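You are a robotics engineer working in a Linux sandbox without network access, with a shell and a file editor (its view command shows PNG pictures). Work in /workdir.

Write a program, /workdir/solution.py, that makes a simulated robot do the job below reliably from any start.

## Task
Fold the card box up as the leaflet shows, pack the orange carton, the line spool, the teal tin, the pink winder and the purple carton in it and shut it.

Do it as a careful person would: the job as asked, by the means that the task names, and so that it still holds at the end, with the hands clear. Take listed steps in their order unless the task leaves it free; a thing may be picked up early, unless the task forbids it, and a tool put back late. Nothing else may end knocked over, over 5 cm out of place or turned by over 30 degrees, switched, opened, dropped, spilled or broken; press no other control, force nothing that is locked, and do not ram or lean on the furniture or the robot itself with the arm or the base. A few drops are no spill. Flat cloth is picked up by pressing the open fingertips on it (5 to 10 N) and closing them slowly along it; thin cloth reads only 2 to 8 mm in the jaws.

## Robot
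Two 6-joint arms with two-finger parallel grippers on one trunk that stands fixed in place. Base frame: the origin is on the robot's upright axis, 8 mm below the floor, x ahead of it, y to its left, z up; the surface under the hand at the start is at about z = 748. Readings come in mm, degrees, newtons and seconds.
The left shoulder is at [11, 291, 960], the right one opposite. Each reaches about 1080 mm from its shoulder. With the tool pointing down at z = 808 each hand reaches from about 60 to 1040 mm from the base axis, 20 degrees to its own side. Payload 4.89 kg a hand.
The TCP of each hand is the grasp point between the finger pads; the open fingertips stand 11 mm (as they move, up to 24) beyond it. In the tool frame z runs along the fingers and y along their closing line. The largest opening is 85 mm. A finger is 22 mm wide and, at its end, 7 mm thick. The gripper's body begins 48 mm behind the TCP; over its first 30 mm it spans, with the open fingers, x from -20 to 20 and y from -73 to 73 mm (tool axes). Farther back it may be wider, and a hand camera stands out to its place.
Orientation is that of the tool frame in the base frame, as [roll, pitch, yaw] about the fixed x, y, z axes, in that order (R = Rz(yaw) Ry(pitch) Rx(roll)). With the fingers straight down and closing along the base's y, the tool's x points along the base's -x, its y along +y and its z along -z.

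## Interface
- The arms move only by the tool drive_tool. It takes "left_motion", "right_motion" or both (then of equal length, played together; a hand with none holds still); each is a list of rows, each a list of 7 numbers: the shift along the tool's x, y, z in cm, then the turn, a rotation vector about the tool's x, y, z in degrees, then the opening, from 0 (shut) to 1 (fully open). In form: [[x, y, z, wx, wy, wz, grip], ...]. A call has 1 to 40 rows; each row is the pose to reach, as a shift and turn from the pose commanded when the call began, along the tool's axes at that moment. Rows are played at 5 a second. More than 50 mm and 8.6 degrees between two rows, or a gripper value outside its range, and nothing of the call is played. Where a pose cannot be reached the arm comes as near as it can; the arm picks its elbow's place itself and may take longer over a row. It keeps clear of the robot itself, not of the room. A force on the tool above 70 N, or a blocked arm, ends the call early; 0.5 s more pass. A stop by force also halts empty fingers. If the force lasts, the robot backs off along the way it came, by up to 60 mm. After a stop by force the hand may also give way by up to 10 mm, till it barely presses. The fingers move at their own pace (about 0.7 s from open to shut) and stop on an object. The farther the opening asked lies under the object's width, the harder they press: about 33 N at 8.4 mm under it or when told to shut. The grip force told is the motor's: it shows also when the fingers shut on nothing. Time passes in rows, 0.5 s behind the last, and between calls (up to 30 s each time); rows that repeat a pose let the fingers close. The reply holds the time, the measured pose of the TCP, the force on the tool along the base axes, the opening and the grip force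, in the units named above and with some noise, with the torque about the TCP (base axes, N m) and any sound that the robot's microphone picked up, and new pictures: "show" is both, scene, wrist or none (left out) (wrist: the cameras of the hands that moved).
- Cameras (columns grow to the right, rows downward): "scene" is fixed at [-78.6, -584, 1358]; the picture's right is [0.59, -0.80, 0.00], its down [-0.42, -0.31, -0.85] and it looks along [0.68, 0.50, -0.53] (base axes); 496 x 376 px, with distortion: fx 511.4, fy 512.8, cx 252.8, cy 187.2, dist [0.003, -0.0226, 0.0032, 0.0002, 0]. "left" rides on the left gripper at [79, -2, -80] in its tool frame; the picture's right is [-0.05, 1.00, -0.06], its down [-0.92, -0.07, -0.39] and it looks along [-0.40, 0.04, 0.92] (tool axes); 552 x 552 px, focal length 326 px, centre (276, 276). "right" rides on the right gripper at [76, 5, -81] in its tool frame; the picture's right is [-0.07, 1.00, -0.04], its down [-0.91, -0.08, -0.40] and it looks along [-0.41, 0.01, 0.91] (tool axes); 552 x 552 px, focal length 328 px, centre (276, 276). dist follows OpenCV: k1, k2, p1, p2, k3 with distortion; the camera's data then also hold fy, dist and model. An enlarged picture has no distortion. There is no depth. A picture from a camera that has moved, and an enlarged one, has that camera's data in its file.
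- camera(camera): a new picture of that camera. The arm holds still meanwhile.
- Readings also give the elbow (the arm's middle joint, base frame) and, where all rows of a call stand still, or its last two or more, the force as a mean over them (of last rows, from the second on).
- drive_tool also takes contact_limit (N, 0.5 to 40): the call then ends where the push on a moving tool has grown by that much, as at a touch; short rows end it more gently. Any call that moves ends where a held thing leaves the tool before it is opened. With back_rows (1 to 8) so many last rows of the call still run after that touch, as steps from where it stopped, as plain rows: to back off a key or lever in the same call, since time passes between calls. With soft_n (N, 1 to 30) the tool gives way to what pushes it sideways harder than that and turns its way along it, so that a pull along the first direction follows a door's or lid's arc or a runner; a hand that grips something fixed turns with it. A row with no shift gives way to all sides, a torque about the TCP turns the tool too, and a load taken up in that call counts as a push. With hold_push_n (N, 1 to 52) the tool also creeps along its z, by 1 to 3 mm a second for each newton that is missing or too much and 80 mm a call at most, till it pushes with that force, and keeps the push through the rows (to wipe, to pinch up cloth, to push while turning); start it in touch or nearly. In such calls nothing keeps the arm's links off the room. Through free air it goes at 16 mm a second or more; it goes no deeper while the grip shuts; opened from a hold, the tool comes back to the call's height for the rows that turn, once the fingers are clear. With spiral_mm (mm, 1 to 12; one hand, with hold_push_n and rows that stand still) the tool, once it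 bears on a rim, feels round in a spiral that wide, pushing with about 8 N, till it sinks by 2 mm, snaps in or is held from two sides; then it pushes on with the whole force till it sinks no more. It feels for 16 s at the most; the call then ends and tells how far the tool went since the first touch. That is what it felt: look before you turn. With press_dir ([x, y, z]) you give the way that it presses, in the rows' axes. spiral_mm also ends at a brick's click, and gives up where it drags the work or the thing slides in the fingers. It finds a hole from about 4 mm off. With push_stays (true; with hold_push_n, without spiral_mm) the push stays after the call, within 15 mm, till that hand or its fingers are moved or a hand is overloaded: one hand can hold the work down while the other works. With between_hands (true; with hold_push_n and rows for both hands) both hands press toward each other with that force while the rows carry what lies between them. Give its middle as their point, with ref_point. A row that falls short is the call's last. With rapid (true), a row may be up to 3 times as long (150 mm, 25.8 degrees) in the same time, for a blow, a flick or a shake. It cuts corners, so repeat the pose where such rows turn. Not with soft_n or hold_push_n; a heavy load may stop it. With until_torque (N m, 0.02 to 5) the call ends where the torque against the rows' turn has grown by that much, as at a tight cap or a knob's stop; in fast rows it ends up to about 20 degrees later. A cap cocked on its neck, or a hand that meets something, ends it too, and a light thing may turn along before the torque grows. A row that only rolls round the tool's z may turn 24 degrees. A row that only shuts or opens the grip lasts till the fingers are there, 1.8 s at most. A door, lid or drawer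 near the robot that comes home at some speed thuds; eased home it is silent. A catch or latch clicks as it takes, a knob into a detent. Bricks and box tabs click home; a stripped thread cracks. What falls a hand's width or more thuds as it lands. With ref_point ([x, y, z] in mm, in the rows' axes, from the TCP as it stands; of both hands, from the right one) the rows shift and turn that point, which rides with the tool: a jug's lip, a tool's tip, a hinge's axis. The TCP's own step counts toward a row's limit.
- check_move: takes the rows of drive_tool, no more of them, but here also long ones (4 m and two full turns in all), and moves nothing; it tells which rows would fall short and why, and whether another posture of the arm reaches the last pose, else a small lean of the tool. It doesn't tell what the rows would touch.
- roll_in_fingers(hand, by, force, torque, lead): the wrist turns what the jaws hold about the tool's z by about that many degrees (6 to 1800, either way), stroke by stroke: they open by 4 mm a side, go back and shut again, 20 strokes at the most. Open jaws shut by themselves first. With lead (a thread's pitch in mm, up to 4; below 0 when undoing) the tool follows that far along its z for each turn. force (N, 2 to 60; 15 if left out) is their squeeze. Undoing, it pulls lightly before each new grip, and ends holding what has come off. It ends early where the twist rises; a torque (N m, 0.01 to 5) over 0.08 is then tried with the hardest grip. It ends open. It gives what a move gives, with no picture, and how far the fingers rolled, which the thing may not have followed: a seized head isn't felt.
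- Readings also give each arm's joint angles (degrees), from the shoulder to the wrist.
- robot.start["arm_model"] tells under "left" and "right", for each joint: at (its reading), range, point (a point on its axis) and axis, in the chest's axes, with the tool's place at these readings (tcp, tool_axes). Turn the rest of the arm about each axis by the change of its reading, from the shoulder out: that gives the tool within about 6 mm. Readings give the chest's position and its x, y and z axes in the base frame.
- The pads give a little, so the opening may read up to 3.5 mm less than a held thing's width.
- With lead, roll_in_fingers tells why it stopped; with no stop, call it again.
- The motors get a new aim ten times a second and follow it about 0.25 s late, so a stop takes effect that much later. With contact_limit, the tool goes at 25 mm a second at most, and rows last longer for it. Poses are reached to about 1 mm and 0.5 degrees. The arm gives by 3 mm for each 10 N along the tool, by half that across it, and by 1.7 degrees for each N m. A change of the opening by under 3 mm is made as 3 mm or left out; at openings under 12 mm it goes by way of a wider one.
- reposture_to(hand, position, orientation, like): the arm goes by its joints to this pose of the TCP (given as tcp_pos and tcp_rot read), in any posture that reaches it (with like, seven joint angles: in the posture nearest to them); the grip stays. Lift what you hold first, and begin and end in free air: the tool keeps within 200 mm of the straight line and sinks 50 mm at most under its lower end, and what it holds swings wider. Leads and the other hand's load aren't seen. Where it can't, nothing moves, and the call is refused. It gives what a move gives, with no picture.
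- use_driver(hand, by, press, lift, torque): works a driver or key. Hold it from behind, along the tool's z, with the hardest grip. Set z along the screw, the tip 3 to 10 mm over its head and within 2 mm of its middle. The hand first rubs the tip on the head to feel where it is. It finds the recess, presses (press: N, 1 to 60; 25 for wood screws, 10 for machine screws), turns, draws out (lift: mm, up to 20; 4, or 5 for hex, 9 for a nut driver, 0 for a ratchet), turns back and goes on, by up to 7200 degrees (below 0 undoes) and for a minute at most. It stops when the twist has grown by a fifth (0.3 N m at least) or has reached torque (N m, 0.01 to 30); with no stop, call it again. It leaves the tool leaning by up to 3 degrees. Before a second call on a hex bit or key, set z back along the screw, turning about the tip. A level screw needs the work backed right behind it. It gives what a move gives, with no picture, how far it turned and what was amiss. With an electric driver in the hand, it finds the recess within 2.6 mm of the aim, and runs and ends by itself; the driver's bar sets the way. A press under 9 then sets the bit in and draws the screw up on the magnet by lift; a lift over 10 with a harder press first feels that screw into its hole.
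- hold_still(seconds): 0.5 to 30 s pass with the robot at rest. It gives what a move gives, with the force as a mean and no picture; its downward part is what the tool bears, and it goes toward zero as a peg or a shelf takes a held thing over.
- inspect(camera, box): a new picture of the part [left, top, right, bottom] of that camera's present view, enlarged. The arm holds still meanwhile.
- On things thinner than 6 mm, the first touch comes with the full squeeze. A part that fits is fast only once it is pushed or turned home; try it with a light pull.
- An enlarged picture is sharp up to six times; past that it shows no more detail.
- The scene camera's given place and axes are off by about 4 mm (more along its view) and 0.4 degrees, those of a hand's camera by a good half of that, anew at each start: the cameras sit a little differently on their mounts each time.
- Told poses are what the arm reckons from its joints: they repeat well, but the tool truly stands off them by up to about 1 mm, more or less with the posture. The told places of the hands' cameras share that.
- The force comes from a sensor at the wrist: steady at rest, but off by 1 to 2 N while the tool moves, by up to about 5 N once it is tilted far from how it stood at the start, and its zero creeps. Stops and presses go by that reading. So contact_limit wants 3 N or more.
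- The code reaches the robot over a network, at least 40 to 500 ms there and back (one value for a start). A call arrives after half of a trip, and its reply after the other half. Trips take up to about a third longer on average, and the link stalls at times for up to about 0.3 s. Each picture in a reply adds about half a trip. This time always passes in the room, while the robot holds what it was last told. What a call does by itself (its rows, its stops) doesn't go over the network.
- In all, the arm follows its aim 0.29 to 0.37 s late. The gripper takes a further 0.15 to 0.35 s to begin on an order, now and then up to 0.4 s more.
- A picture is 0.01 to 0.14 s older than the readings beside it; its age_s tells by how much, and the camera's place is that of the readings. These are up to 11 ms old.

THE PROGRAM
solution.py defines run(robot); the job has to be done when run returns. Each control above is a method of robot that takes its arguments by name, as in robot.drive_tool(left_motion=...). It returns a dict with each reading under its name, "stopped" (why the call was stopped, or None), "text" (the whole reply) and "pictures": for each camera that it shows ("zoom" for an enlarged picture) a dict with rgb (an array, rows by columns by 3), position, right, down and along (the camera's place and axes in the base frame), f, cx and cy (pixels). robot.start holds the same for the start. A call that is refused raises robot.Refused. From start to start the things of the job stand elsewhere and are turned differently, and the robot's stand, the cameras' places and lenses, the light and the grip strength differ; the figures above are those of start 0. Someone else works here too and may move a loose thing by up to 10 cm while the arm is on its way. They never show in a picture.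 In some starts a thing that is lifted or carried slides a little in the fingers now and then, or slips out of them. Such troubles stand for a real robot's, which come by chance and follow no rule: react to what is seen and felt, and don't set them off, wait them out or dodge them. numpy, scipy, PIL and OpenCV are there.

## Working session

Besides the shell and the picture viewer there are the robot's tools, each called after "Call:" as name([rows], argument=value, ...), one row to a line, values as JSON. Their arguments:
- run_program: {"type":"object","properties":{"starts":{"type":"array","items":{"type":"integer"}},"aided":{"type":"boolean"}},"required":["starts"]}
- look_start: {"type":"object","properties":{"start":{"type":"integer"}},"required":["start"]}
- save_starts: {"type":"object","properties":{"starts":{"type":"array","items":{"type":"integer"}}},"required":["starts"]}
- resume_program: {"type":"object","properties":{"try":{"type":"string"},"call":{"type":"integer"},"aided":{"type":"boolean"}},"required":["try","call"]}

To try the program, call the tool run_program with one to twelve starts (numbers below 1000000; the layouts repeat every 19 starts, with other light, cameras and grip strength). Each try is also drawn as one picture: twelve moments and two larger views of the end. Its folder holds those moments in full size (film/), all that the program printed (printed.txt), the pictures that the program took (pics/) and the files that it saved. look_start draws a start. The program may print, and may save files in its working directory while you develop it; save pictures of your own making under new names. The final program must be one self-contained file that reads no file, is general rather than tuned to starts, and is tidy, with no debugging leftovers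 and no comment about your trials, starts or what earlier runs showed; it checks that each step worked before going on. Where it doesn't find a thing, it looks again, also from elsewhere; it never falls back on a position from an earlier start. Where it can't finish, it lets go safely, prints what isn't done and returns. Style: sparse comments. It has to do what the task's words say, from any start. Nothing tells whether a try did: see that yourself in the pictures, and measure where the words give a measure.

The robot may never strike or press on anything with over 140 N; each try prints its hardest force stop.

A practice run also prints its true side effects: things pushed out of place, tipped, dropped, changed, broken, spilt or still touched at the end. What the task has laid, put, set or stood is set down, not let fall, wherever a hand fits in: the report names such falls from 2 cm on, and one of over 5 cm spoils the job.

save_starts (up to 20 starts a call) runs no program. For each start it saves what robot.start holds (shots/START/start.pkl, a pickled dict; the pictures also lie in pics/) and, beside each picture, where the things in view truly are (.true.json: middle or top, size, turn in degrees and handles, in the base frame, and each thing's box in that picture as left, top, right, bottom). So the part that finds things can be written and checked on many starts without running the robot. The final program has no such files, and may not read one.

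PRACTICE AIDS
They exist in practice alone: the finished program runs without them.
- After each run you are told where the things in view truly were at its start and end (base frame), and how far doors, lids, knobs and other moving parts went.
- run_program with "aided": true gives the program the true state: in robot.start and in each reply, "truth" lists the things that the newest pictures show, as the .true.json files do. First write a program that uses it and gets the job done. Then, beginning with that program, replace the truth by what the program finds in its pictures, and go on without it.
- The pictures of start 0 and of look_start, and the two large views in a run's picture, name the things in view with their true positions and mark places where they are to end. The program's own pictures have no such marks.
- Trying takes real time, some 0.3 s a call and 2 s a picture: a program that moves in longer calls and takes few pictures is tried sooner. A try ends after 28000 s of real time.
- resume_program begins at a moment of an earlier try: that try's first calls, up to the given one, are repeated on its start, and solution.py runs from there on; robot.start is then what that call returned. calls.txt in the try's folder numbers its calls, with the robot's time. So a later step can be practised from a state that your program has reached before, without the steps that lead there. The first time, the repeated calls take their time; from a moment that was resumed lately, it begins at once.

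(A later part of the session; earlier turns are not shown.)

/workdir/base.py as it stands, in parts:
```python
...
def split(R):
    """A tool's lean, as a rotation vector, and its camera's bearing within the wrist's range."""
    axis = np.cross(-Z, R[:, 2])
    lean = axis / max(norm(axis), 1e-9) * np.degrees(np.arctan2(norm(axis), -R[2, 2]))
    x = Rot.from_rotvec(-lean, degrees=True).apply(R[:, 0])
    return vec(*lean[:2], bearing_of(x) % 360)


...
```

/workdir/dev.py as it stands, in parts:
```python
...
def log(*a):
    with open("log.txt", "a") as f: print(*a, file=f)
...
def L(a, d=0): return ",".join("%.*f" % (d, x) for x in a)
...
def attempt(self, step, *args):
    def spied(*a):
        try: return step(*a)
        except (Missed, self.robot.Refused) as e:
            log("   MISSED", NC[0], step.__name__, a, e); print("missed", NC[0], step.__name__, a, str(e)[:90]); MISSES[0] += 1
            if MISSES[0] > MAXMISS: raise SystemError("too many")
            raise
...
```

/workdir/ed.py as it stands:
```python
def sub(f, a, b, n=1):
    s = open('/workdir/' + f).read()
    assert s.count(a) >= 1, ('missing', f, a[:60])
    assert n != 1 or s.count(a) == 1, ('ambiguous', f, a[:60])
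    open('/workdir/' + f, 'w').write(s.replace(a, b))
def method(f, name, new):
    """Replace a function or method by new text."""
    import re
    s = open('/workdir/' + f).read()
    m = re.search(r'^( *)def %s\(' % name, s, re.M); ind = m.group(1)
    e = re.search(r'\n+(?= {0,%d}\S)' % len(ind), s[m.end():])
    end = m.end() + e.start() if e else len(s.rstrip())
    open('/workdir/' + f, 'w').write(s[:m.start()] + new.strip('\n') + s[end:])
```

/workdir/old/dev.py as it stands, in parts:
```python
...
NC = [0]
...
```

Call:
run_program(starts=[1900,1901,1902,1903,1904,1905,1906,1907,1908,1909])

```text
start 1900: the program ran to its end; ended at 948 s after 357 calls; force stops 0; side effects: none; picture: runs/056_start1900/film.png
truly, at the start (base frame, mm): card box middle [528.0, -104.0, 749.0], turned -115.0 degrees; orange carton middle [741.0, 33.0, 758.0], turned -52.0 degrees; card box inside top [529.0, -104.0, 751.0], turned -115.0 degrees; line spool middle [491.0, -358.0, 756.0], turned 98.0 degrees; teal tin middle [441.0, -260.0, 758.0], turned -56.0 degrees; pink winder middle [697.0, -350.0, 757.0], turned 174.0 degrees; purple carton middle [472.0, 95.0, 757.0], turned 112.0 degrees; card box left front ear middle [501.0, 30.0, 749.0], turned to 0.0 degrees (shut 90.0, open 0.0); card box left side middle [574.0, -3.0, 749.0], turned to 0.0 degrees (shut 90.0, open 0.0); card box left back ear middle [644.0, -35.0, 749.0], turned to 0.0 degrees (shut 90.0, open 0.0); card box front wall middle [456.0, -71.0, 749.0], turned to -0.0 degrees (shut 90.0, open 0.0); card box wall top middle [436.0, -62.0, 749.0], turned to -0.0 degrees (shut 90.0, open 0.0); card box right back ear middle [552.0, -236.0, 749.0], turned to 0.0 degrees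 (shut 90.0, open 0.0); card box inner wall middle [416.0, -53.0, 749.0], turned to 0.0 degrees (shut 90.0, open 0.0); card box right lid wing middle [626.0, -259.0, 749.0], turned to 0.0 degrees (shut 90.0, open 0.0); card box right side middle [482.0, -204.0, 749.0], turned to 0.0 degrees (shut 90.0, open 0.0)
truly, at the end (base frame, mm): card box middle [581.0, -207.0, 749.0], turned -10.0 degrees; card box wall top middle [571.0, -262.0, 787.0], turned to 89.5 degrees (shut 90.0, open 0.0); card box front wall middle [570.0, -266.0, 768.0], turned to 89.2 degrees (shut 90.0, open 0.0); card box inner wall middle [572.0, -258.0, 769.0], turned to 89.4 degrees (shut 90.0, open 0.0); card box lid flap middle [572.0, -254.0, 772.0], turned to 85.7 degrees (shut 90.0, open 0.0); card box lid middle [582.0, -200.0, 787.0], turned to 93.4 degrees (shut 90.0, open 0.0); card box right lid wing middle [667.0, -218.0, 773.0], turned to 91.2 degrees (shut 90.0, open 0.0); card box right side middle [670.0, -223.0, 768.0], turned to 92.0 degrees (shut 90.0, open 0.0); card box left side middle [491.0, -191.0, 768.0], turned to 90.4 degrees (shut 90.0, open 0.0); card box back wall middle [592.0, -148.0, 768.0], turned to 86.7 degrees (shut 90.0, open 0.0); primer tin middle [940.0, -443.0, 772.0], turned -94.0 degrees
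truly, parts that move: card box left front ear turns from 90 (shut) to 0 (open) degrees: 0 at the start, -69.3 to 169.3 on the way, 89.5 at the end; card box left side turns from 90 (shut) to 0 (open) degrees: 0 at the start, 0 to 157.5 on the way, 90.4 at the end; card box left back ear turns from 90 (shut) to 0 (open) degrees: 0 at the start, -69.2 to 168.9 on the way, 89.3 at the end; card box front wall turns from 90 (shut) to 0 (open) degrees: -0 at the start, -0 to 91.5 on the way, 89.2 at the end; card box wall top turns from 90 (shut) to 0 (open) degrees: -0 at the start, -0 to 97.3 on the way, 89.5 at the end; card box right back ear turns from 90 (shut) to 0 (open) degrees: 0 at the start, -71.9 to 169.4 on the way, 89.4 at the end; card box inner wall turns from 90 (shut) to 0 (open) degrees: 0 at the start, 0 to 105.6 on the way, 89.4 at the end; card box right lid wing turns from 90 (shut) to 0 (open) degrees: 0 at the start, 0 to 160.5 on the way, 91.2 at the end
The box is folded, packed and shut.

start 1901: the program ran to its end; ended at 967 s after 356 calls; force stops 1, the hardest at 70 N; side effects: none; picture: runs/056_start1901/film.png
truly, at the start (base frame, mm): card box middle [563.0, -187.0, 741.0], turned 33.0 degrees; orange carton middle [700.0, -18.0, 750.0], turned -94.0 degrees; card box inside top [562.0, -185.0, 743.0], turned 33.0 degrees; line spool middle [608.0, -395.0, 749.0], turned 8.0 degrees; teal tin middle [408.0, -288.0, 751.0], turned 144.0 degrees; pink winder middle [470.0, -460.0, 750.0], turned -171.0 degrees; purple carton middle [590.0, 71.0, 750.0], turned 111.0 degrees; card box right lid wing middle [563.0, -3.0, 741.0], turned to 0.0 degrees (shut 90.0, open 0.0); card box left front ear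 middle [514.0, -314.0, 741.0], turned to 0.0 degrees (shut 90.0, open 0.0); card box right back ear middle [613.0, -61.0, 741.0], turned to 0.0 degrees (shut 90.0, open 0.0); card box lid middle [480.0, -60.0, 741.0], turned to -0.0 degrees (shut 90.0, open 0.0); card box lid flap middle [442.0, -3.0, 741.0], turned to 0.0 degrees (shut 90.0, open 0.0); card box back wall middle [520.0, -121.0, 741.0], turned to -0.0 degrees (shut 90.0, open 0.0); card box left side middle [471.0, -248.0, 741.0], turned to 0.0 degrees (shut 90.0, open 0.0); card box right side middle [656.0, -126.0, 741.0], turned to 0.0 degrees (shut 90.0, open 0.0); card box inner wall middle [630.0, -289.0, 741.0], turned to 0.0 degrees (shut 90.0, open 0.0)
truly, at the end (base frame, mm): card box middle [576.0, -311.0, 741.0], turned -10.0 degrees; card box wall top middle [566.0, -366.0, 780.0], turned to 90.4 degrees (shut 90.0, open 0.0); card box front wall middle [565.0, -370.0, 761.0], turned to 89.2 degrees (shut 90.0, open 0.0); card box inner wall middle [566.0, -363.0, 761.0], turned to 88.5 degrees (shut 90.0, open 0.0); card box lid flap middle [567.0, -358.0, 763.0], turned to 85.1 degrees (shut 90.0, open 0.0); card box lid middle [577.0, -304.0, 779.0], turned to 94.2 degrees (shut 90.0, open 0.0); card box right lid wing middle [661.0, -322.0, 765.0], turned to 94.4 degrees (shut 90.0, open 0.0); card box right side middle [665.0, -327.0, 761.0], turned to 91.9 degrees (shut 90.0, open 0.0); card box left lid wing middle [492.0, -291.0, 765.0], turned to 93.5 degrees (shut 90.0, open 0.0); card box left side middle [486.0, -295.0, 761.0], turned to 90.3 degrees (shut 90.0, open 0.0); card box back wall middle [586.0, -252.0, 761.0], turned to 86.8 degrees (shut 90.0, open 0.0);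 primer tin middle [877.0, -557.0, 765.0], turned -28.0 degrees; card box leaflet middle [916.0, -268.0, 873.0], turned -106.0 degrees
truly, parts that move: card box right lid wing turns from 90 (shut) to 0 (open) degrees: 0 at the start, 0 to 165.6 on the way, 94.4 at the end; card box left front ear turns from 90 (shut) to 0 (open) degrees: 0 at the start, -68.7 to 169.7 on the way, 89.5 at the end; card box right back ear turns from 90 (shut) to 0 (open) degrees: 0 at the start, -68.4 to 169.9 on the way, 89.4 at the end; card box lid turns from 90 (shut) to 0 (open) degrees: -0 at the start, -0 to 94.2 on the way, 94.2 at the end; card box lid flap turns from 90 (shut) to 0 (open) degrees: 0 at the start, 0 to 126.6 on the way, 85.1 at the end; card box back wall turns from 90 (shut) to 0 (open) degrees: -0 at the start, -0.2 to 91.6 on the way, 86.8 at the end; card box left side turns from 90 (shut) to 0 (open) degrees: 0 at the start, 0 to 157.3 on the way, 90.3 at the end; card box right side turns from 90 (shut) to 0 (open) degrees: 0 at the start, 0 to 157.3 on the way, 91.9 at the end
Setback: stopped in row 5 (right hand): the force on the tool passed its limit at 70 N (the readings are from after the stop); the commanded pose is now the measured one.
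The box is folded, packed and shut.

start 1902: the program ran to its end; ended at 1037 s after 342 calls; force stops 0; side effects: set stops broken; picture: runs/056_start1902/film.png
truly, at the start (base frame, mm): card box middle [559.0, 77.0, 745.0], turned -70.0 degrees; orange carton middle [646.0, 365.0, 754.0], turned -136.0 degrees; card box inside top [560.0, 77.0, 747.0], turned -70.0 degrees; line spool middle [520.0, 253.0, 753.0], turned -148.0 degrees; teal tin middle [509.0, -148.0, 755.0], turned -113.0 degrees; purple carton middle [622.0, -258.0, 754.0], turned 36.0 degrees; card box left back ear middle [594.0, 207.0, 745.0], turned to 0.0 degrees (shut 90.0, open 0.0); card box left side middle [521.0, 181.0, 745.0], turned to 0.0 degrees (shut 90.0, open 0.0); card box left lid wing middle [669.0, 223.0, 745.0], turned to 0.0 degrees (shut 90.0, open 0.0); card box left front ear middle [447.0, 154.0, 745.0], turned to 0.0 degrees (shut 90.0, open 0.0); card box back wall middle [632.0, 103.0, 745.0], turned to -0.0 degrees (shut 90.0, open 0.0); card box lid middle [701.0, 128.0, 745.0], turned to -0.0 degrees (shut 90.0, open 0.0); card box front wall middle [485.0, 50.0, 745.0], turned to -0.0 degrees (shut 90.0, open 0.0); card box lid flap middle [765.0, 151.0, 745.0], turned to 0.0 degrees (shut 90.0, open 0.0); card box wall top middle [464.0, 42.0, 745.0], turned to -0.0 degrees (shut 90.0, open 0.0); card box inner wall middle [443.0, 35.0, 745.0], turned to 0.0 degrees (shut 90.0, open 0.0)
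truly, at the end (base frame, mm): card box wall top middle [595.0, -40.0, 784.0], turned to 87.4 degrees (shut 90.0, open 0.0); card box front wall middle [594.0, -43.0, 764.0], turned to 89.2 degrees (shut 90.0, open 0.0); card box inner wall middle [595.0, -36.0, 765.0], turned to 91.5 degrees (shut 90.0, open 0.0); card box lid flap middle [596.0, -32.0, 768.0], turned to 85.4 degrees (shut 90.0, open 0.0); card box lid middle [606.0, 22.0, 783.0], turned to 93.8 degrees (shut 90.0, open 0.0); card box right side middle [694.0, -1.0, 764.0], turned to 92.0 degrees (shut 90.0, open 0.0); card box left side middle [514.0, 32.0, 764.0], turned to 89.5 degrees (shut 90.0, open 0.0); card box back wall middle [615.0, 75.0, 764.0], turned to 86.7 degrees (shut 90.0, open 0.0)
truly, parts that move: card box left back ear turns from 90 (shut) to 0 (open) degrees: 0 at the start, -69.1 to 169.8 on the way, 89.2 at the end; card box left side turns from 90 (shut) to 0 (open) degrees: 0 at the start, 0 to 157.5 on the way, 89.5 at the end; card box left lid wing turns from 90 (shut) to 0 (open) degrees: 0 at the start, 0 to 160.2 on the way, 91.4 at the end; card box left front ear turns from 90 (shut) to 0 (open) degrees: 0 at the start, -69.2 to 168.2 on the way, 89.5 at the end; card box back wall turns from 90 (shut) to 0 (open) degrees: -0 at the start, -0.1 to 91.2 on the way, 86.7 at the end; card box lid turns from 90 (shut) to 0 (open) degrees: -0 at the start, -0.1 to 93.8 on the way, 93.8 at the end; card box front wall turns from 90 (shut) to 0 (open) degrees: -0 at the start, -0 to 91.7 on the way, 89.2 at the end; card box lid flap turns from 90 (shut) to 0 (open) degrees: 0 at the start, 0 to 127.5 on the way, 85.4 at the end
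Setback: stopped in row 1 (right hand): the held thing left the tool; the commanded pose is now the measured one.
Setback: stopped in row 4 (right hand): the held thing left the tool; the commanded pose is now the measured one.
Setback: stopped in row 6 (right hand): the arm was blocked (forearm on something outside); the commanded pose is now the measured one.
The box is folded, packed and shut.

start 1903: the program ran to its end; ended at 885 s after 318 calls; force stops 0; side effects: none; picture: runs/056_start1903/film.png
truly, at the start (base frame, mm): card box middle [577.0, -115.0, 742.0], turned -3.0 degrees; orange carton middle [764.0, 285.0, 752.0], turned 30.0 degrees; card box inside top [577.0, -113.0, 744.0], turned -3.0 degrees; line spool middle [430.0, 151.0, 750.0], turned 115.0 degrees; teal tin middle [782.0, -93.0, 751.0], turned 167.0 degrees; pink winder middle [626.0, -314.0, 750.0], turned -75.0 degrees; purple carton middle [769.0, -201.0, 751.0], turned -73.0 degrees; card box lid flap middle [587.0, 105.0, 742.0], turned to 0.0 degrees (shut 90.0, open 0.0); card box left lid wing middle [483.0, 43.0, 742.0], turned to 0.0 degrees (shut 90.0, open 0.0); card box lid middle [584.0, 36.0, 742.0], turned to -0.0 degrees (shut 90.0, open 0.0); card box right front ear middle [684.0, -199.0, 742.0], turned to 0.0 degrees (shut 90.0, open 0.0); card box inner wall middle [571.0, -237.0, 742.0], turned to 0.0 degrees (shut 90.0, open 0.0); card box wall top middle [572.0, -215.0, 742.0], turned to -0.0 degrees (shut 90.0, open 0.0); card box right lid wing middle [685.0, 34.0, 742.0], turned to 0.0 degrees (shut 90.0, open 0.0); card box front wall middle [573.0, -193.0, 742.0], turned to -0.0 degrees (shut 90.0, open 0.0); card box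 back wall middle [581.0, -37.0, 742.0], turned to -0.0 degrees (shut 90.0, open 0.0)
truly, at the end (base frame, mm): card box inside top [612.0, -147.0, 744.0], turned -10.0 degrees; card box wall top middle [602.0, -203.0, 781.0], turned to 88.3 degrees (shut 90.0, open 0.0); card box front wall middle [601.0, -207.0, 762.0], turned to 89.2 degrees (shut 90.0, open 0.0); card box inner wall middle [603.0, -200.0, 762.0], turned to 90.6 degrees (shut 90.0, open 0.0); card box lid flap middle [604.0, -195.0, 764.0], turned to 85.1 degrees (shut 90.0, open 0.0); card box lid middle [613.0, -141.0, 780.0], turned to 94.1 degrees (shut 90.0, open 0.0); card box right side middle [701.0, -165.0, 762.0], turned to 92.0 degrees (shut 90.0, open 0.0); card box left lid wing middle [528.0, -128.0, 766.0], turned to 91.6 degrees (shut 90.0, open 0.0); card box left side middle [522.0, -132.0, 762.0], turned to 89.8 degrees (shut 90.0, open 0.0); card box back wall middle [623.0, -89.0, 762.0], turned to 86.7 degrees (shut 90.0, open 0.0)
truly, parts that move: card box lid flap turns from 90 (shut) to 0 (open) degrees: 0 at the start, 0 to 126.7 on the way, 85.1 at the end; card box left lid wing turns from 90 (shut) to 0 (open) degrees: 0 at the start, 0 to 161.7 on the way, 91.6 at the end; card box lid turns from 90 (shut) to 0 (open) degrees: -0 at the start, -0 to 94.1 on the way, 94.1 at the end; card box right front ear turns from 90 (shut) to 0 (open) degrees: 0 at the start, -70.8 to 169.4 on the way, 89.5 at the end; card box inner wall turns from 90 (shut) to 0 (open) degrees: 0 at the start, 0 to 105.1 on the way, 90.6 at the end; card box wall top turns from 90 (shut) to 0 (open) degrees: -0 at the start, -0 to 97.2 on the way, 88.3 at the end; card box right lid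 wing turns from 90 (shut) to 0 (open) degrees: 0 at the start, 0 to 163 on the way, 92.5 at the end; card box front wall turns from 90 (shut) to 0 (open) degrees: -0 at the start, -0 to 91.6 on the way, 89.2 at the end
The box is folded, packed and shut.

start 1904: the program ran to its end; ended at 931 s after 351 calls; force stops 0; side effects: none; picture: runs/056_start1904/film.png
truly, at the start (base frame, mm): card box middle [663.0, -19.0, 748.0], turned -116.0 degrees; orange carton middle [604.0, 192.0, 757.0], turned 63.0 degrees; card box inside top [665.0, -20.0, 749.0], turned -116.0 degrees; line spool middle [732.0, -255.0, 755.0], turned -48.0 degrees; teal tin middle [531.0, -220.0, 756.0], turned -140.0 degrees; pink winder middle [621.0, -259.0, 757.0], turned 174.0 degrees; purple carton middle [792.0, 198.0, 756.0], turned 42.0 degrees; card box left front ear middle [640.0, 114.0, 748.0], turned to 0.0 degrees (shut 90.0, open 0.0); card box left side middle [712.0, 80.0, 748.0], turned to 0.0 degrees (shut 90.0, open 0.0); card box wall top middle [573.0, 24.0, 748.0], turned to -0.0 degrees (shut 90.0, open 0.0); card box front wall middle [593.0, 15.0, 748.0], turned to -0.0 degrees (shut 90.0, open 0.0); card box inner wall middle [553.0, 34.0, 748.0], turned to 0.0 degrees (shut 90.0, open 0.0); card box left back ear middle [781.0, 46.0, 748.0], turned to 0.0 degrees (shut 90.0, open 0.0); card box back wall middle [734.0, -54.0, 748.0], turned to -0.0 degrees (shut 90.0, open 0.0); card box left lid wing middle [846.0, 4.0, 748.0], turned to 0.0 degrees (shut 90.0, open 0.0); card box right front ear middle [544.0, -84.0, 748.0], turned to 0.0 degrees (shut 90.0, open 0.0)
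truly, at the end (base frame, mm): card box middle [677.0, -119.0, 748.0], turned -10.0 degrees; card box wall top middle [667.0, -174.0, 786.0], turned to 87.8 degrees (shut 90.0, open 0.0); card box front wall middle [667.0, -178.0, 767.0], turned to 89.2 degrees (shut 90.0, open 0.0); card box inner wall middle [668.0, -171.0, 768.0], turned to 91.1 degrees (shut 90.0, open 0.0); card box lid flap middle [669.0, -166.0, 769.0], turned to 85.1 degrees (shut 90.0, open 0.0); card box lid middle [678.0, -112.0, 785.0], turned to 94.2 degrees (shut 90.0, open 0.0); card box right lid wing middle [763.0, -130.0, 771.0], turned to 94.1 degrees (shut 90.0, open 0.0); card box right side middle [767.0, -135.0, 767.0], turned to 91.9 degrees (shut 90.0, open 0.0); card box left side middle [587.0, -103.0, 767.0], turned to 90.0 degrees (shut 90.0, open 0.0); card box back wall middle [688.0, -60.0, 767.0], turned to 86.8 degrees (shut 90.0, open 0.0); primer tin middle [1041.0, -365.0, 771.0], turned -105.0 degrees
truly, parts that move: card box left front ear turns from 90 (shut) to 0 (open) degrees: 0 at the start, -70.4 to 167.8 on the way, 89.5 at the end; card box left side turns from 90 (shut) to 0 (open) degrees: 0 at the start, 0 to 157.9 on the way, 90 at the end; card box wall top turns from 90 (shut) to 0 (open) degrees: -0 at the start, -0 to 97.2 on the way, 87.8 at the end; card box front wall turns from 90 (shut) to 0 (open) degrees: -0 at the start, -0 to 91.7 on the way, 89.2 at the end; card box inner wall turns from 90 (shut) to 0 (open) degrees: 0 at the start, 0 to 102.2 on the way, 91.1 at the end; card box left back ear turns from 90 (shut) to 0 (open) degrees: 0 at the start, -70.4 to 167.7 on the way, 89.2 at the end; card box back wall turns from 90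 (shut) to 0 (open) degrees: -0 at the start, -0.1 to 91.6 on the way, 86.8 at the end; card box left lid wing turns from 90 (shut) to 0 (open) degrees: 0 at the start, 0 to 162.6 on the way, 92.2 at the end
Setback: stopped in row 1 (left hand): the held thing left the tool; the commanded pose is now the measured one.
The box is folded, packed and shut.

start 1905: the program ran to its end; ended at 999 s after 346 calls; force stops 0; side effects: none; picture: runs/056_start1905/film.png
truly, at the start (base frame, mm): card box middle [687.0, -49.0, 732.0], turned -75.0 degrees; orange carton middle [507.0, -216.0, 741.0], turned -52.0 degrees; card box inside top [689.0, -49.0, 733.0], turned -75.0 degrees; line spool middle [610.0, -377.0, 740.0], turned 57.0 degrees; teal tin middle [593.0, -284.0, 740.0], turned 132.0 degrees; pink winder middle [693.0, 177.0, 739.0], turned -156.0 degrees; purple carton middle [900.0, 110.0, 740.0], turned -117.0 degrees; card box left front ear middle [582.0, 37.0, 732.0], turned to 0.0 degrees (shut 90.0, open 0.0); card box left side middle [658.0, 58.0, 732.0], turned to 0.0 degrees (shut 90.0, open 0.0); card box left back ear middle [733.0, 78.0, 732.0], turned to 0.0 degrees (shut 90.0, open 0.0); card box wall top middle [590.0, -75.0, 732.0], turned to -0.0 degrees (shut 90.0, open 0.0); card box front wall middle [612.0, -70.0, 732.0], turned to -0.0 degrees (shut 90.0, open 0.0); card box inner wall middle [569.0, -81.0, 732.0], turned to 0.0 degrees (shut 90.0, open 0.0); card box right front ear middle [640.0, -176.0, 732.0], turned to 0.0 degrees (shut 90.0, open 0.0); card box right side middle [717.0, -156.0, 732.0], turned to 0.0 degrees (shut 90.0, open 0.0); card box left lid wing middle [809.0, 89.0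, 732.0], turned to 0.0 degrees (shut 90.0, open 0.0)
truly, at the end (base frame, mm): card box middle [698.0, -116.0, 732.0], turned -10.0 degrees; card box wall top middle [688.0, -171.0, 770.0], turned to 87.9 degrees (shut 90.0, open 0.0); card box front wall middle [688.0, -174.0, 751.0], turned to 89.2 degrees (shut 90.0, open 0.0); card box inner wall middle [689.0, -167.0, 751.0], turned to 91.0 degrees (shut 90.0, open 0.0); card box lid flap middle [690.0, -162.0, 753.0], turned to 85.2 degrees (shut 90.0, open 0.0); card box lid middle [700.0, -109.0, 769.0], turned to 94.1 degrees (shut 90.0, open 0.0); card box right side middle [788.0, -132.0, 751.0], turned to 92.0 degrees (shut 90.0, open 0.0); card box left side middle [609.0, -99.0, 751.0], turned to 90.2 degrees (shut 90.0, open 0.0); card box back wall middle [709.0, -56.0, 751.0], turned to 86.8 degrees (shut 90.0, open 0.0); primer tin middle [1021.0, -465.0, 758.0], turned -73.0 degrees; card box leaflet middle [1063.0, -155.0, 863.0], turned -114.0 degrees
truly, parts that move: card box left front ear turns from 90 (shut) to 0 (open) degrees: 0 at the start, -68.5 to 169 on the way, 89.5 at the end; card box left side turns from 90 (shut) to 0 (open) degrees: 0 at the start, 0 to 157.3 on the way, 90.2 at the end; card box left back ear turns from 90 (shut) to 0 (open) degrees: 0 at the start, -68.5 to 167.9 on the way, 89.3 at the end; card box wall top turns from 90 (shut) to 0 (open) degrees: -0 at the start, -0 to 96.8 on the way, 87.9 at the end; card box front wall turns from 90 (shut) to 0 (open) degrees: -0 at the start, -0 to 91.8 on the way, 89.2 at the end; card box inner wall turns from 90 (shut) to 0 (open) degrees: 0 at the start, 0 to 105.5 on the way, 91 at the end; card box right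 front ear turns from 90 (shut) to 0 (open) degrees: 0 at the start, -69.7 to 166.8 on the way, 89.5 at the end; card box right side turns from 90 (shut) to 0 (open) degrees: 0 at the start, 0 to 157.6 on the way, 92 at the end
Setback: the lid's flap does not stay in.
Setback: the wall is not in the fingers.
Setback: the wall is not in the fingers.
The box is folded, packed and shut.

start 1906: the program ran to its end; ended at 862 s after 329 calls; force stops 0; side effects: none; picture: runs/056_start1906/film.png
truly, at the start (base frame, mm): card box middle [381.0, 2.0, 746.0], turned -87.0 degrees; orange carton middle [667.0, -99.0, 756.0], turned 48.0 degrees; card box inside top [383.0, 2.0, 748.0], turned -87.0 degrees; line spool middle [554.0, 270.0, 754.0], turned 32.0 degrees; teal tin middle [629.0, -186.0, 755.0], turned -124.0 degrees; pink winder middle [387.0, -260.0, 755.0], turned -25.0 degrees; purple carton middle [322.0, -229.0, 756.0], turned -61.0 degrees; card box left lid wing middle [529.0, 111.0, 746.0], turned to 0.0 degrees (shut 90.0, open 0.0); card box left back ear middle [452.0, 116.0, 746.0], turned to 0.0 degrees (shut 90.0, open 0.0); card box lid middle [532.0, 10.0, 746.0], turned to -0.0 degrees (shut 90.0, open 0.0); card box lid flap middle [601.0, 14.0, 746.0], turned to 0.0 degrees (shut 90.0, open 0.0); card box back wall middle [459.0, 6.0, 746.0], turned to -0.0 degrees (shut 90.0, open 0.0); card box left side middle [375.0, 113.0, 746.0], turned to 0.0 degrees (shut 90.0, open 0.0); card box right lid wing middle [540.0, -90.0, 746.0], turned to 0.0 degrees (shut 90.0, open 0.0); card box right back ear middle [464.0, -104.0, 746.0], turned to 0.0 degrees (shut 90.0, open 0.0); card box leaflet middle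 [840.0, -18.0, 878.0], turned -85.0 degrees
truly, at the end (base frame, mm): card box middle [460.0, -80.0, 746.0], turned -10.0 degrees; card box wall top middle [449.0, -135.0, 785.0], turned to 88.4 degrees (shut 90.0, open 0.0); card box front wall middle [449.0, -138.0, 766.0], turned to 89.2 degrees (shut 90.0, open 0.0); card box inner wall middle [450.0, -131.0, 766.0], turned to 90.5 degrees (shut 90.0, open 0.0); card box lid flap middle [451.0, -127.0, 768.0], turned to 84.9 degrees (shut 90.0, open 0.0); card box lid middle [461.0, -73.0, 783.0], turned to 94.4 degrees (shut 90.0, open 0.0); card box right lid wing middle [546.0, -91.0, 770.0], turned to 92.2 degrees (shut 90.0, open 0.0); card box right side middle [549.0, -96.0, 766.0], turned to 92.0 degrees (shut 90.0, open 0.0); card box left side middle [370.0, -63.0, 766.0], turned to 90.0 degrees (shut 90.0, open 0.0); card box back wall middle [471.0, -21.0, 766.0], turned to 86.8 degrees (shut 90.0, open 0.0)
truly, parts that move: card box left lid wing turns from 90 (shut) to 0 (open) degrees: 0 at the start, 0 to 161.8 on the way, 91.6 at the end; card box left back ear turns from 90 (shut) to 0 (open) degrees: 0 at the start, -72.9 to 168.5 on the way, 89.2 at the end; card box lid turns from 90 (shut) to 0 (open) degrees: -0 at the start, -0 to 94.4 on the way, 94.4 at the end; card box lid flap turns from 90 (shut) to 0 (open) degrees: 0 at the start, 0 to 127.4 on the way, 84.9 at the end; card box back wall turns from 90 (shut) to 0 (open) degrees: -0 at the start, -0.1 to 91.5 on the way, 86.8 at the end; card box left side turns from 90 (shut) to 0 (open) degrees: 0 at the start, 0 to 158.7 on the way, 90 at the end; card box right lid wing turns from 90 (shut) to 0 (open) degrees: 0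 at the start, 0 to 162.6 on the way, 92.2 at the end; card box right back ear turns from 90 (shut) to 0 (open) degrees: 0 at the start, -73.2 to 168.1 on the way, 89.4 at the end
The box is folded, packed and shut.

start 1907: the program ran to its end; ended at 1146 s after 404 calls; force stops 0; side effects: none; picture: runs/056_start1907/film.png
truly, at the start (base frame, mm): card box middle [790.0, 29.0, 738.0], turned -63.0 degrees; orange carton middle [685.0, -253.0, 746.0], turned -99.0 degrees; card box inside top [792.0, 29.0, 739.0], turned -63.0 degrees; line spool middle [748.0, -161.0, 745.0], turned -39.0 degrees; teal tin middle [717.0, 291.0, 746.0], turned -31.0 degrees; pink winder middle [854.0, 272.0, 746.0], turned -115.0 degrees; purple carton middle [850.0, -132.0, 747.0], turned 174.0 degrees; card box left side middle [740.0, 127.0, 738.0], turned to 0.0 degrees (shut 90.0, open 0.0); card box left front ear middle [670.0, 91.0, 738.0], turned to 0.0 degrees (shut 90.0, open 0.0); card box left back ear middle [810.0, 162.0, 738.0], turned to 0.0 degrees (shut 90.0, open 0.0); card box inner wall middle [681.0, -27.0, 738.0], turned to 0.0 degrees (shut 90.0, open 0.0); card box wall top middle [701.0, -17.0, 738.0], turned to -0.0 degrees (shut 90.0, open 0.0); card box right front ear middle [769.0, -106.0, 738.0], turned to 0.0 degrees (shut 90.0, open 0.0); card box front wall middle [720.0, -7.0, 738.0], turned to -0.0 degrees (shut 90.0, open 0.0); card box left lid wing middle [882.0, 188.0, 738.0], turned to 0.0 degrees (shut 90.0, open 0.0); card box right side middle [840.0, -70.0, 738.0], turned to 0.0 degrees (shut 90.0, open 0.0)
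truly, at the end (base frame, mm): card box middle [716.0, -74.0, 738.0], turned -10.0 degrees; card box wall top middle [706.0, -129.0, 776.0], turned to 87.0 degrees (shut 90.0, open 0.0); card box front wall middle [705.0, -132.0, 757.0], turned to 89.2 degrees (shut 90.0, open 0.0); card box inner wall middle [707.0, -125.0, 758.0], turned to 92.0 degrees (shut 90.0, open 0.0); card box lid flap middle [707.0, -121.0, 758.0], turned to 84.6 degrees (shut 90.0, open 0.0); card box lid middle [717.0, -67.0, 774.0], turned to 94.7 degrees (shut 90.0, open 0.0); card box right side middle [805.0, -90.0, 757.0], turned to 92.0 degrees (shut 90.0, open 0.0); card box right lid wing middle [802.0, -84.0, 761.0], turned to 92.5 degrees (shut 90.0, open 0.0); card box left side middle [626.0, -58.0, 757.0], turned to 89.5 degrees (shut 90.0, open 0.0); card box back wall middle [726.0, -15.0, 757.0], turned to 86.8 degrees (shut 90.0, open 0.0)
truly, parts that move: card box left side turns from 90 (shut) to 0 (open) degrees: 0 at the start, 0 to 157.3 on the way, 89.5 at the end; card box left front ear turns from 90 (shut) to 0 (open) degrees: 0 at the start, -68.6 to 167.1 on the way, 89.5 at the end; card box left back ear turns from 90 (shut) to 0 (open) degrees: 0 at the start, -68.5 to 168 on the way, 89.2 at the end; card box inner wall turns from 90 (shut) to 0 (open) degrees: 0 at the start, 0 to 105.3 on the way, 92 at the end; card box wall top turns from 90 (shut) to 0 (open) degrees: -0 at the start, -0 to 97.4 on the way, 87 at the end; card box right front ear turns from 90 (shut) to 0 (open) degrees: 0 at the start, -69.4 to 168.8 on the way, 89.5 at the end; card box front wall turns from 90 (shut) to 0 (open) degrees: -0 at the start, -0 to 91.4 on the way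, 89.2 at the end; card box left lid wing turns from 90 (shut) to 0 (open) degrees: 0 at the start, 0 to 161.7 on the way, 91.8 at the end
Setback: nothing is in the fingers.
Setback: stopped in row 9 (right hand): the held thing left the tool; the commanded pose is now the measured one.
Setback: the lid's flap does not stay in.
Setback: the wall is not in the fingers.
Setback: the wall is not in the fingers.
Setback: the wall is not in the fingers.
The box is folded, packed and shut.

start 1908: the program ran to its end; ended at 950 s after 332 calls; force stops 0; side effects: none; picture: runs/056_start1908/film.png
truly, at the start (base frame, mm): card box middle [622.0, 53.0, 751.0], turned -74.0 degrees; orange carton middle [733.0, 290.0, 760.0], turned -93.0 degrees; card box inside top [624.0, 53.0, 753.0], turned -74.0 degrees; line spool middle [655.0, 252.0, 758.0], turned 112.0 degrees; teal tin middle [659.0, -215.0, 760.0], turned -138.0 degrees; pink winder middle [789.0, -164.0, 759.0], turned -94.0 degrees; purple carton middle [795.0, -263.0, 760.0], turned -27.0 degrees; card box left front ear middle [516.0, 137.0, 751.0], turned to 0.0 degrees (shut 90.0, open 0.0); card box left side middle [592.0, 159.0, 751.0], turned to 0.0 degrees (shut 90.0, open 0.0); card box right front ear middle [577.0, -75.0, 751.0], turned to 0.0 degrees (shut 90.0, open 0.0); card box left back ear middle [666.0, 180.0, 751.0], turned to 0.0 degrees (shut 90.0, open 0.0); card box right side middle [653.0, -54.0, 751.0], turned to 0.0 degrees (shut 90.0, open 0.0); card box front wall middle [547.0, 31.0, 751.0], turned to -0.0 degrees (shut 90.0, open 0.0); card box wall top middle [526.0, 25.0, 751.0], turned to -0.0 degrees (shut 90.0, open 0.0); card box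 inner wall middle [505.0, 19.0, 751.0], turned to 0.0 degrees (shut 90.0, open 0.0); card box left lid wing middle [742.0, 192.0, 751.0], turned to 0.0 degrees (shut 90.0, open 0.0)
truly, at the end (base frame, mm): card box middle [647.0, -19.0, 751.0], turned -10.0 degrees; card box wall top middle [637.0, -75.0, 789.0], turned to 87.7 degrees (shut 90.0, open 0.0); card box front wall middle [636.0, -78.0, 770.0], turned to 89.2 degrees (shut 90.0, open 0.0); card box inner wall middle [637.0, -71.0, 771.0], turned to 91.2 degrees (shut 90.0, open 0.0); card box lid flap middle [638.0, -66.0, 772.0], turned to 84.9 degrees (shut 90.0, open 0.0); card box lid middle [648.0, -12.0, 788.0], turned to 94.4 degrees (shut 90.0, open 0.0); card box right side middle [736.0, -35.0, 770.0], turned to 92.0 degrees (shut 90.0, open 0.0); card box left side middle [557.0, -3.0, 770.0], turned to 90.4 degrees (shut 90.0, open 0.0); card box back wall middle [657.0, 40.0, 770.0], turned to 86.8 degrees (shut 90.0, open 0.0)
truly, parts that move: card box left front ear turns from 90 (shut) to 0 (open) degrees: 0 at the start, -70.6 to 167.9 on the way, 89.5 at the end; card box left side turns from 90 (shut) to 0 (open) degrees: 0 at the start, 0 to 157.9 on the way, 90.4 at the end; card box right front ear turns from 90 (shut) to 0 (open) degrees: 0 at the start, -69 to 169.1 on the way, 89.5 at the end; card box left back ear turns from 90 (shut) to 0 (open) degrees: 0 at the start, -70.6 to 166.8 on the way, 89.3 at the end; card box right side turns from 90 (shut) to 0 (open) degrees: 0 at the start, 0 to 157.4 on the way, 92 at the end; card box front wall turns from 90 (shut) to 0 (open) degrees: -0 at the start, -0 to 91.8 on the way, 89.2 at the end; card box wall top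 turns from 90 (shut) to 0 (open) degrees: -0 at the start, -0 to 97.2 on the way, 87.7 at the end; card box inner wall turns from 90 (shut) to 0 (open) degrees: 0 at the start, 0 to 103.2 on the way, 91.2 at the end
Setback: nothing is in the fingers.
The box is folded, packed and shut.

start 1909: the program ran to its end; ended at 1004 s after 353 calls; force stops 0; side effects: none; picture: runs/056_start1909/film.png
truly, at the start (base frame, mm): card box middle [641.0, 112.0, 741.0], turned -79.0 degrees; orange carton middle [782.0, -135.0, 750.0], turned -21.0 degrees; card box inside top [643.0, 112.0, 743.0], turned -79.0 degrees; line spool middle [507.0, -118.0, 748.0], turned 89.0 degrees; teal tin middle [810.0, 322.0, 749.0], turned 115.0 degrees; pink winder middle [705.0, 383.0, 749.0], turned -22.0 degrees; purple carton middle [577.0, -259.0, 750.0], turned 164.0 degrees; card box right front ear middle [584.0, -11.0, 741.0], turned to 0.0 degrees (shut 90.0, open 0.0); card box left side middle [621.0, 220.0, 741.0], turned to 0.0 degrees (shut 90.0, open 0.0); card box left back ear middle [697.0, 235.0, 741.0], turned to 0.0 degrees (shut 90.0, open 0.0); card box left front ear middle [543.0, 205.0, 741.0], turned to 0.0 degrees (shut 90.0, open 0.0); card box right side middle [662.0, 3.0, 741.0], turned to 0.0 degrees (shut 90.0, open 0.0); card box left lid wing middle [774.0, 240.0, 741.0], turned to 0.0 degrees (shut 90.0, open 0.0); card box back wall middle [718.0, 126.0, 741.0], turned to -0.0 degrees (shut 90.0, open 0.0); card box inner wall middle [521.0, 89.0, 741.0], turned to 0.0 degrees (shut 90.0, open 0.0); card box wall top middle [543.0, 93.0, 741.0], turned to -0.0 degrees (shut 90.0, open 0.0)
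truly, at the end (base frame, mm): card box middle [661.0, 36.0, 741.0], turned -10.0 degrees; card box wall top middle [652.0, -19.0, 780.0], turned to 86.4 degrees (shut 90.0, open 0.0); card box front wall middle [651.0, -23.0, 761.0], turned to 89.2 degrees (shut 90.0, open 0.0); card box inner wall middle [652.0, -16.0, 761.0], turned to 92.5 degrees (shut 90.0, open 0.0); card box lid flap middle [653.0, -11.0, 763.0], turned to 85.1 degrees (shut 90.0, open 0.0); card box lid middle [662.0, 43.0, 778.0], turned to 94.1 degrees (shut 90.0, open 0.0); card box right side middle [751.0, 20.0, 761.0], turned to 92.0 degrees (shut 90.0, open 0.0); card box left lid wing middle [577.0, 56.0, 765.0], turned to 91.7 degrees (shut 90.0, open 0.0); card box left side middle [571.0, 52.0, 761.0], turned to 89.7 degrees (shut 90.0, open 0.0); card box back wall middle [672.0, 95.0, 761.0], turned to 86.8 degrees (shut 90.0, open 0.0)
truly, parts that move: card box right front ear turns from 90 (shut) to 0 (open) degrees: 0 at the start, -70.3 to 169.8 on the way, 89.5 at the end; card box left side turns from 90 (shut) to 0 (open) degrees: 0 at the start, 0 to 157.8 on the way, 89.7 at the end; card box left back ear turns from 90 (shut) to 0 (open) degrees: 0 at the start, -70.2 to 167.8 on the way, 89.2 at the end; card box left front ear turns from 90 (shut) to 0 (open) degrees: 0 at the start, -70.3 to 168.2 on the way, 89.5 at the end; card box right side turns from 90 (shut) to 0 (open) degrees: 0 at the start, 0 to 157.8 on the way, 92 at the end; card box left lid wing turns from 90 (shut) to 0 (open) degrees: 0 at the start, 0 to 161.8 on the way, 91.7 at the end; card box back wall turns from 90 (shut) to 0 (open) degrees: -0 at the start, -0.1 to 91.6 on the way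, 86.8 at the end; card box inner wall turns from 90 (shut) to 0 (open) degrees: 0 at the start, 0 to 105.3 on the way, 92.5 at the end
Setback: stopped in row 16 (left hand): the held thing left the tool; the commanded pose is now the measured one.
The box is folded, packed and shut.
```

```bash
cd /workdir && ls runs/056_start1902/pics | grep png | tr '\n' ' ' | sed 's/.png//g; s/_right/r/g; s/_left/l/g'; echo; ls runs/056_start1902/film; cat > sheet.py <<'E'
import sys,glob,cv2,numpy as np
d,a,b=sys.argv[1],int(sys.argv[2]),int(sys.argv[3]); s=int(sys.argv[4]) if len(sys.argv)>4 else 276; n=1660//s
ims=[]
for f in sorted(glob.glob(f'runs/{d}/pics/*.png')):
    k=f.split('/')[-1]
    if a<=int(k[:3])<=b:
        im=cv2.resize(cv2.imread(f),(s,s),interpolation=cv2.INTER_AREA); cv2.putText(im,k[:5],(4,16),0,0.55,(0,255,255),1); ims.append(im)
n=min(n,len(ims))
while len(ims)%n: ims.append(0*ims[0])
cv2.imwrite('v/a.png',np.vstack([np.hstack(ims[i:i+n]) for i in range(0,len(ims),n)]))
E
python3 sheet.py 056_start1902 300 999 236
```

```text
000l 000r 000_scene 001l 001r 002l 002r 004l 004r 005l 005r 017r 020l 035r 056l 065l 083r 106r 126l 134l 151r 173r 176r 184r 203r 223r 242r 253r 261r 263l 269l 275l 276l 281l 286l 289r 294r 299r 305r 306r 311r 316r 317r 326l 328r 329r 330r 331r 332r 340l 342r 343r 344r 345r 347l 350r 351r 352r 353r 354r 360r 365r 374l 396l 
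00_0s.png
01_41s.png
02_81s.png
03_121s.png
04_179s.png
05_253s.png
06_316s.png
07_445s.png
08_619s.png
09_767s.png
10_899s.png
11_1037s.png
```

View /workdir/v/a.png

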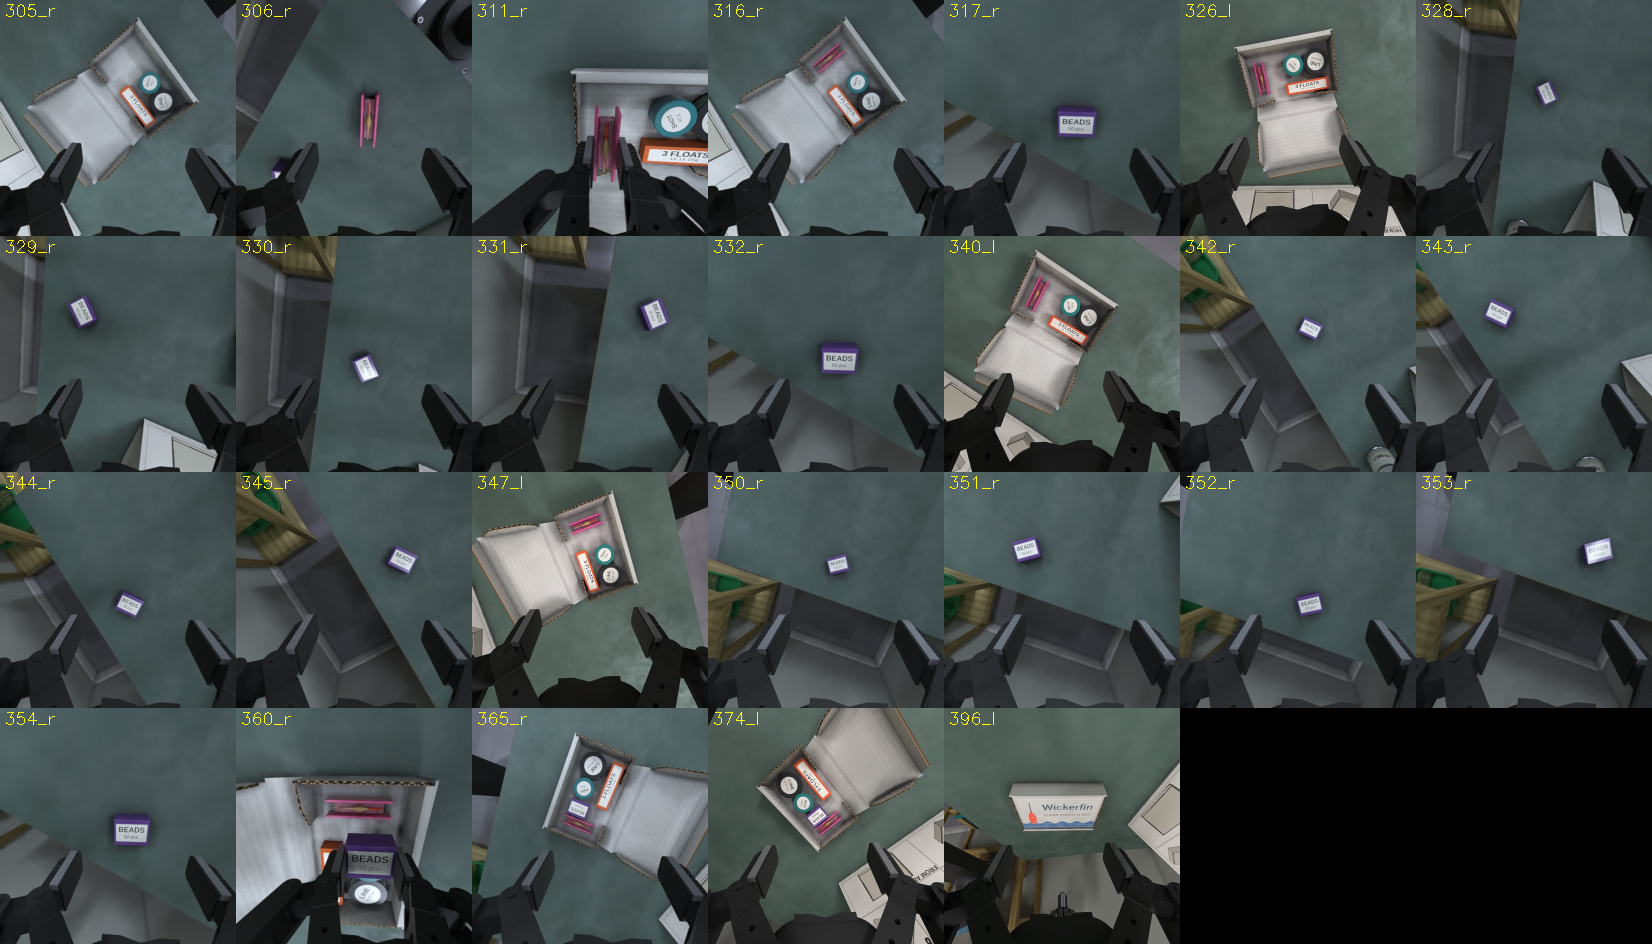

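```bash
cd /workdir && python3 - <<'E'
from ed import *
sub('dev.py','''            log(s)
''','''            if r["stopped"] and "blocked" in r["stopped"]: s += " " + " ".join("%s tcp[%s] elbow[%s] q[%s]" % (h, L(r[h + "_tcp_pos"]), L(r[h + "_elbow"]), L(r[h + "_joint angles"])) for h in HANDS if h + "_joint angles" in r)
            log(s)
''')
sub('dev.py','''; print("missed", NC[0], step.__name__, a, str(e)[:90])''','')
E
./mk 'MAXMISS=12'
```

```text
(no output)
```

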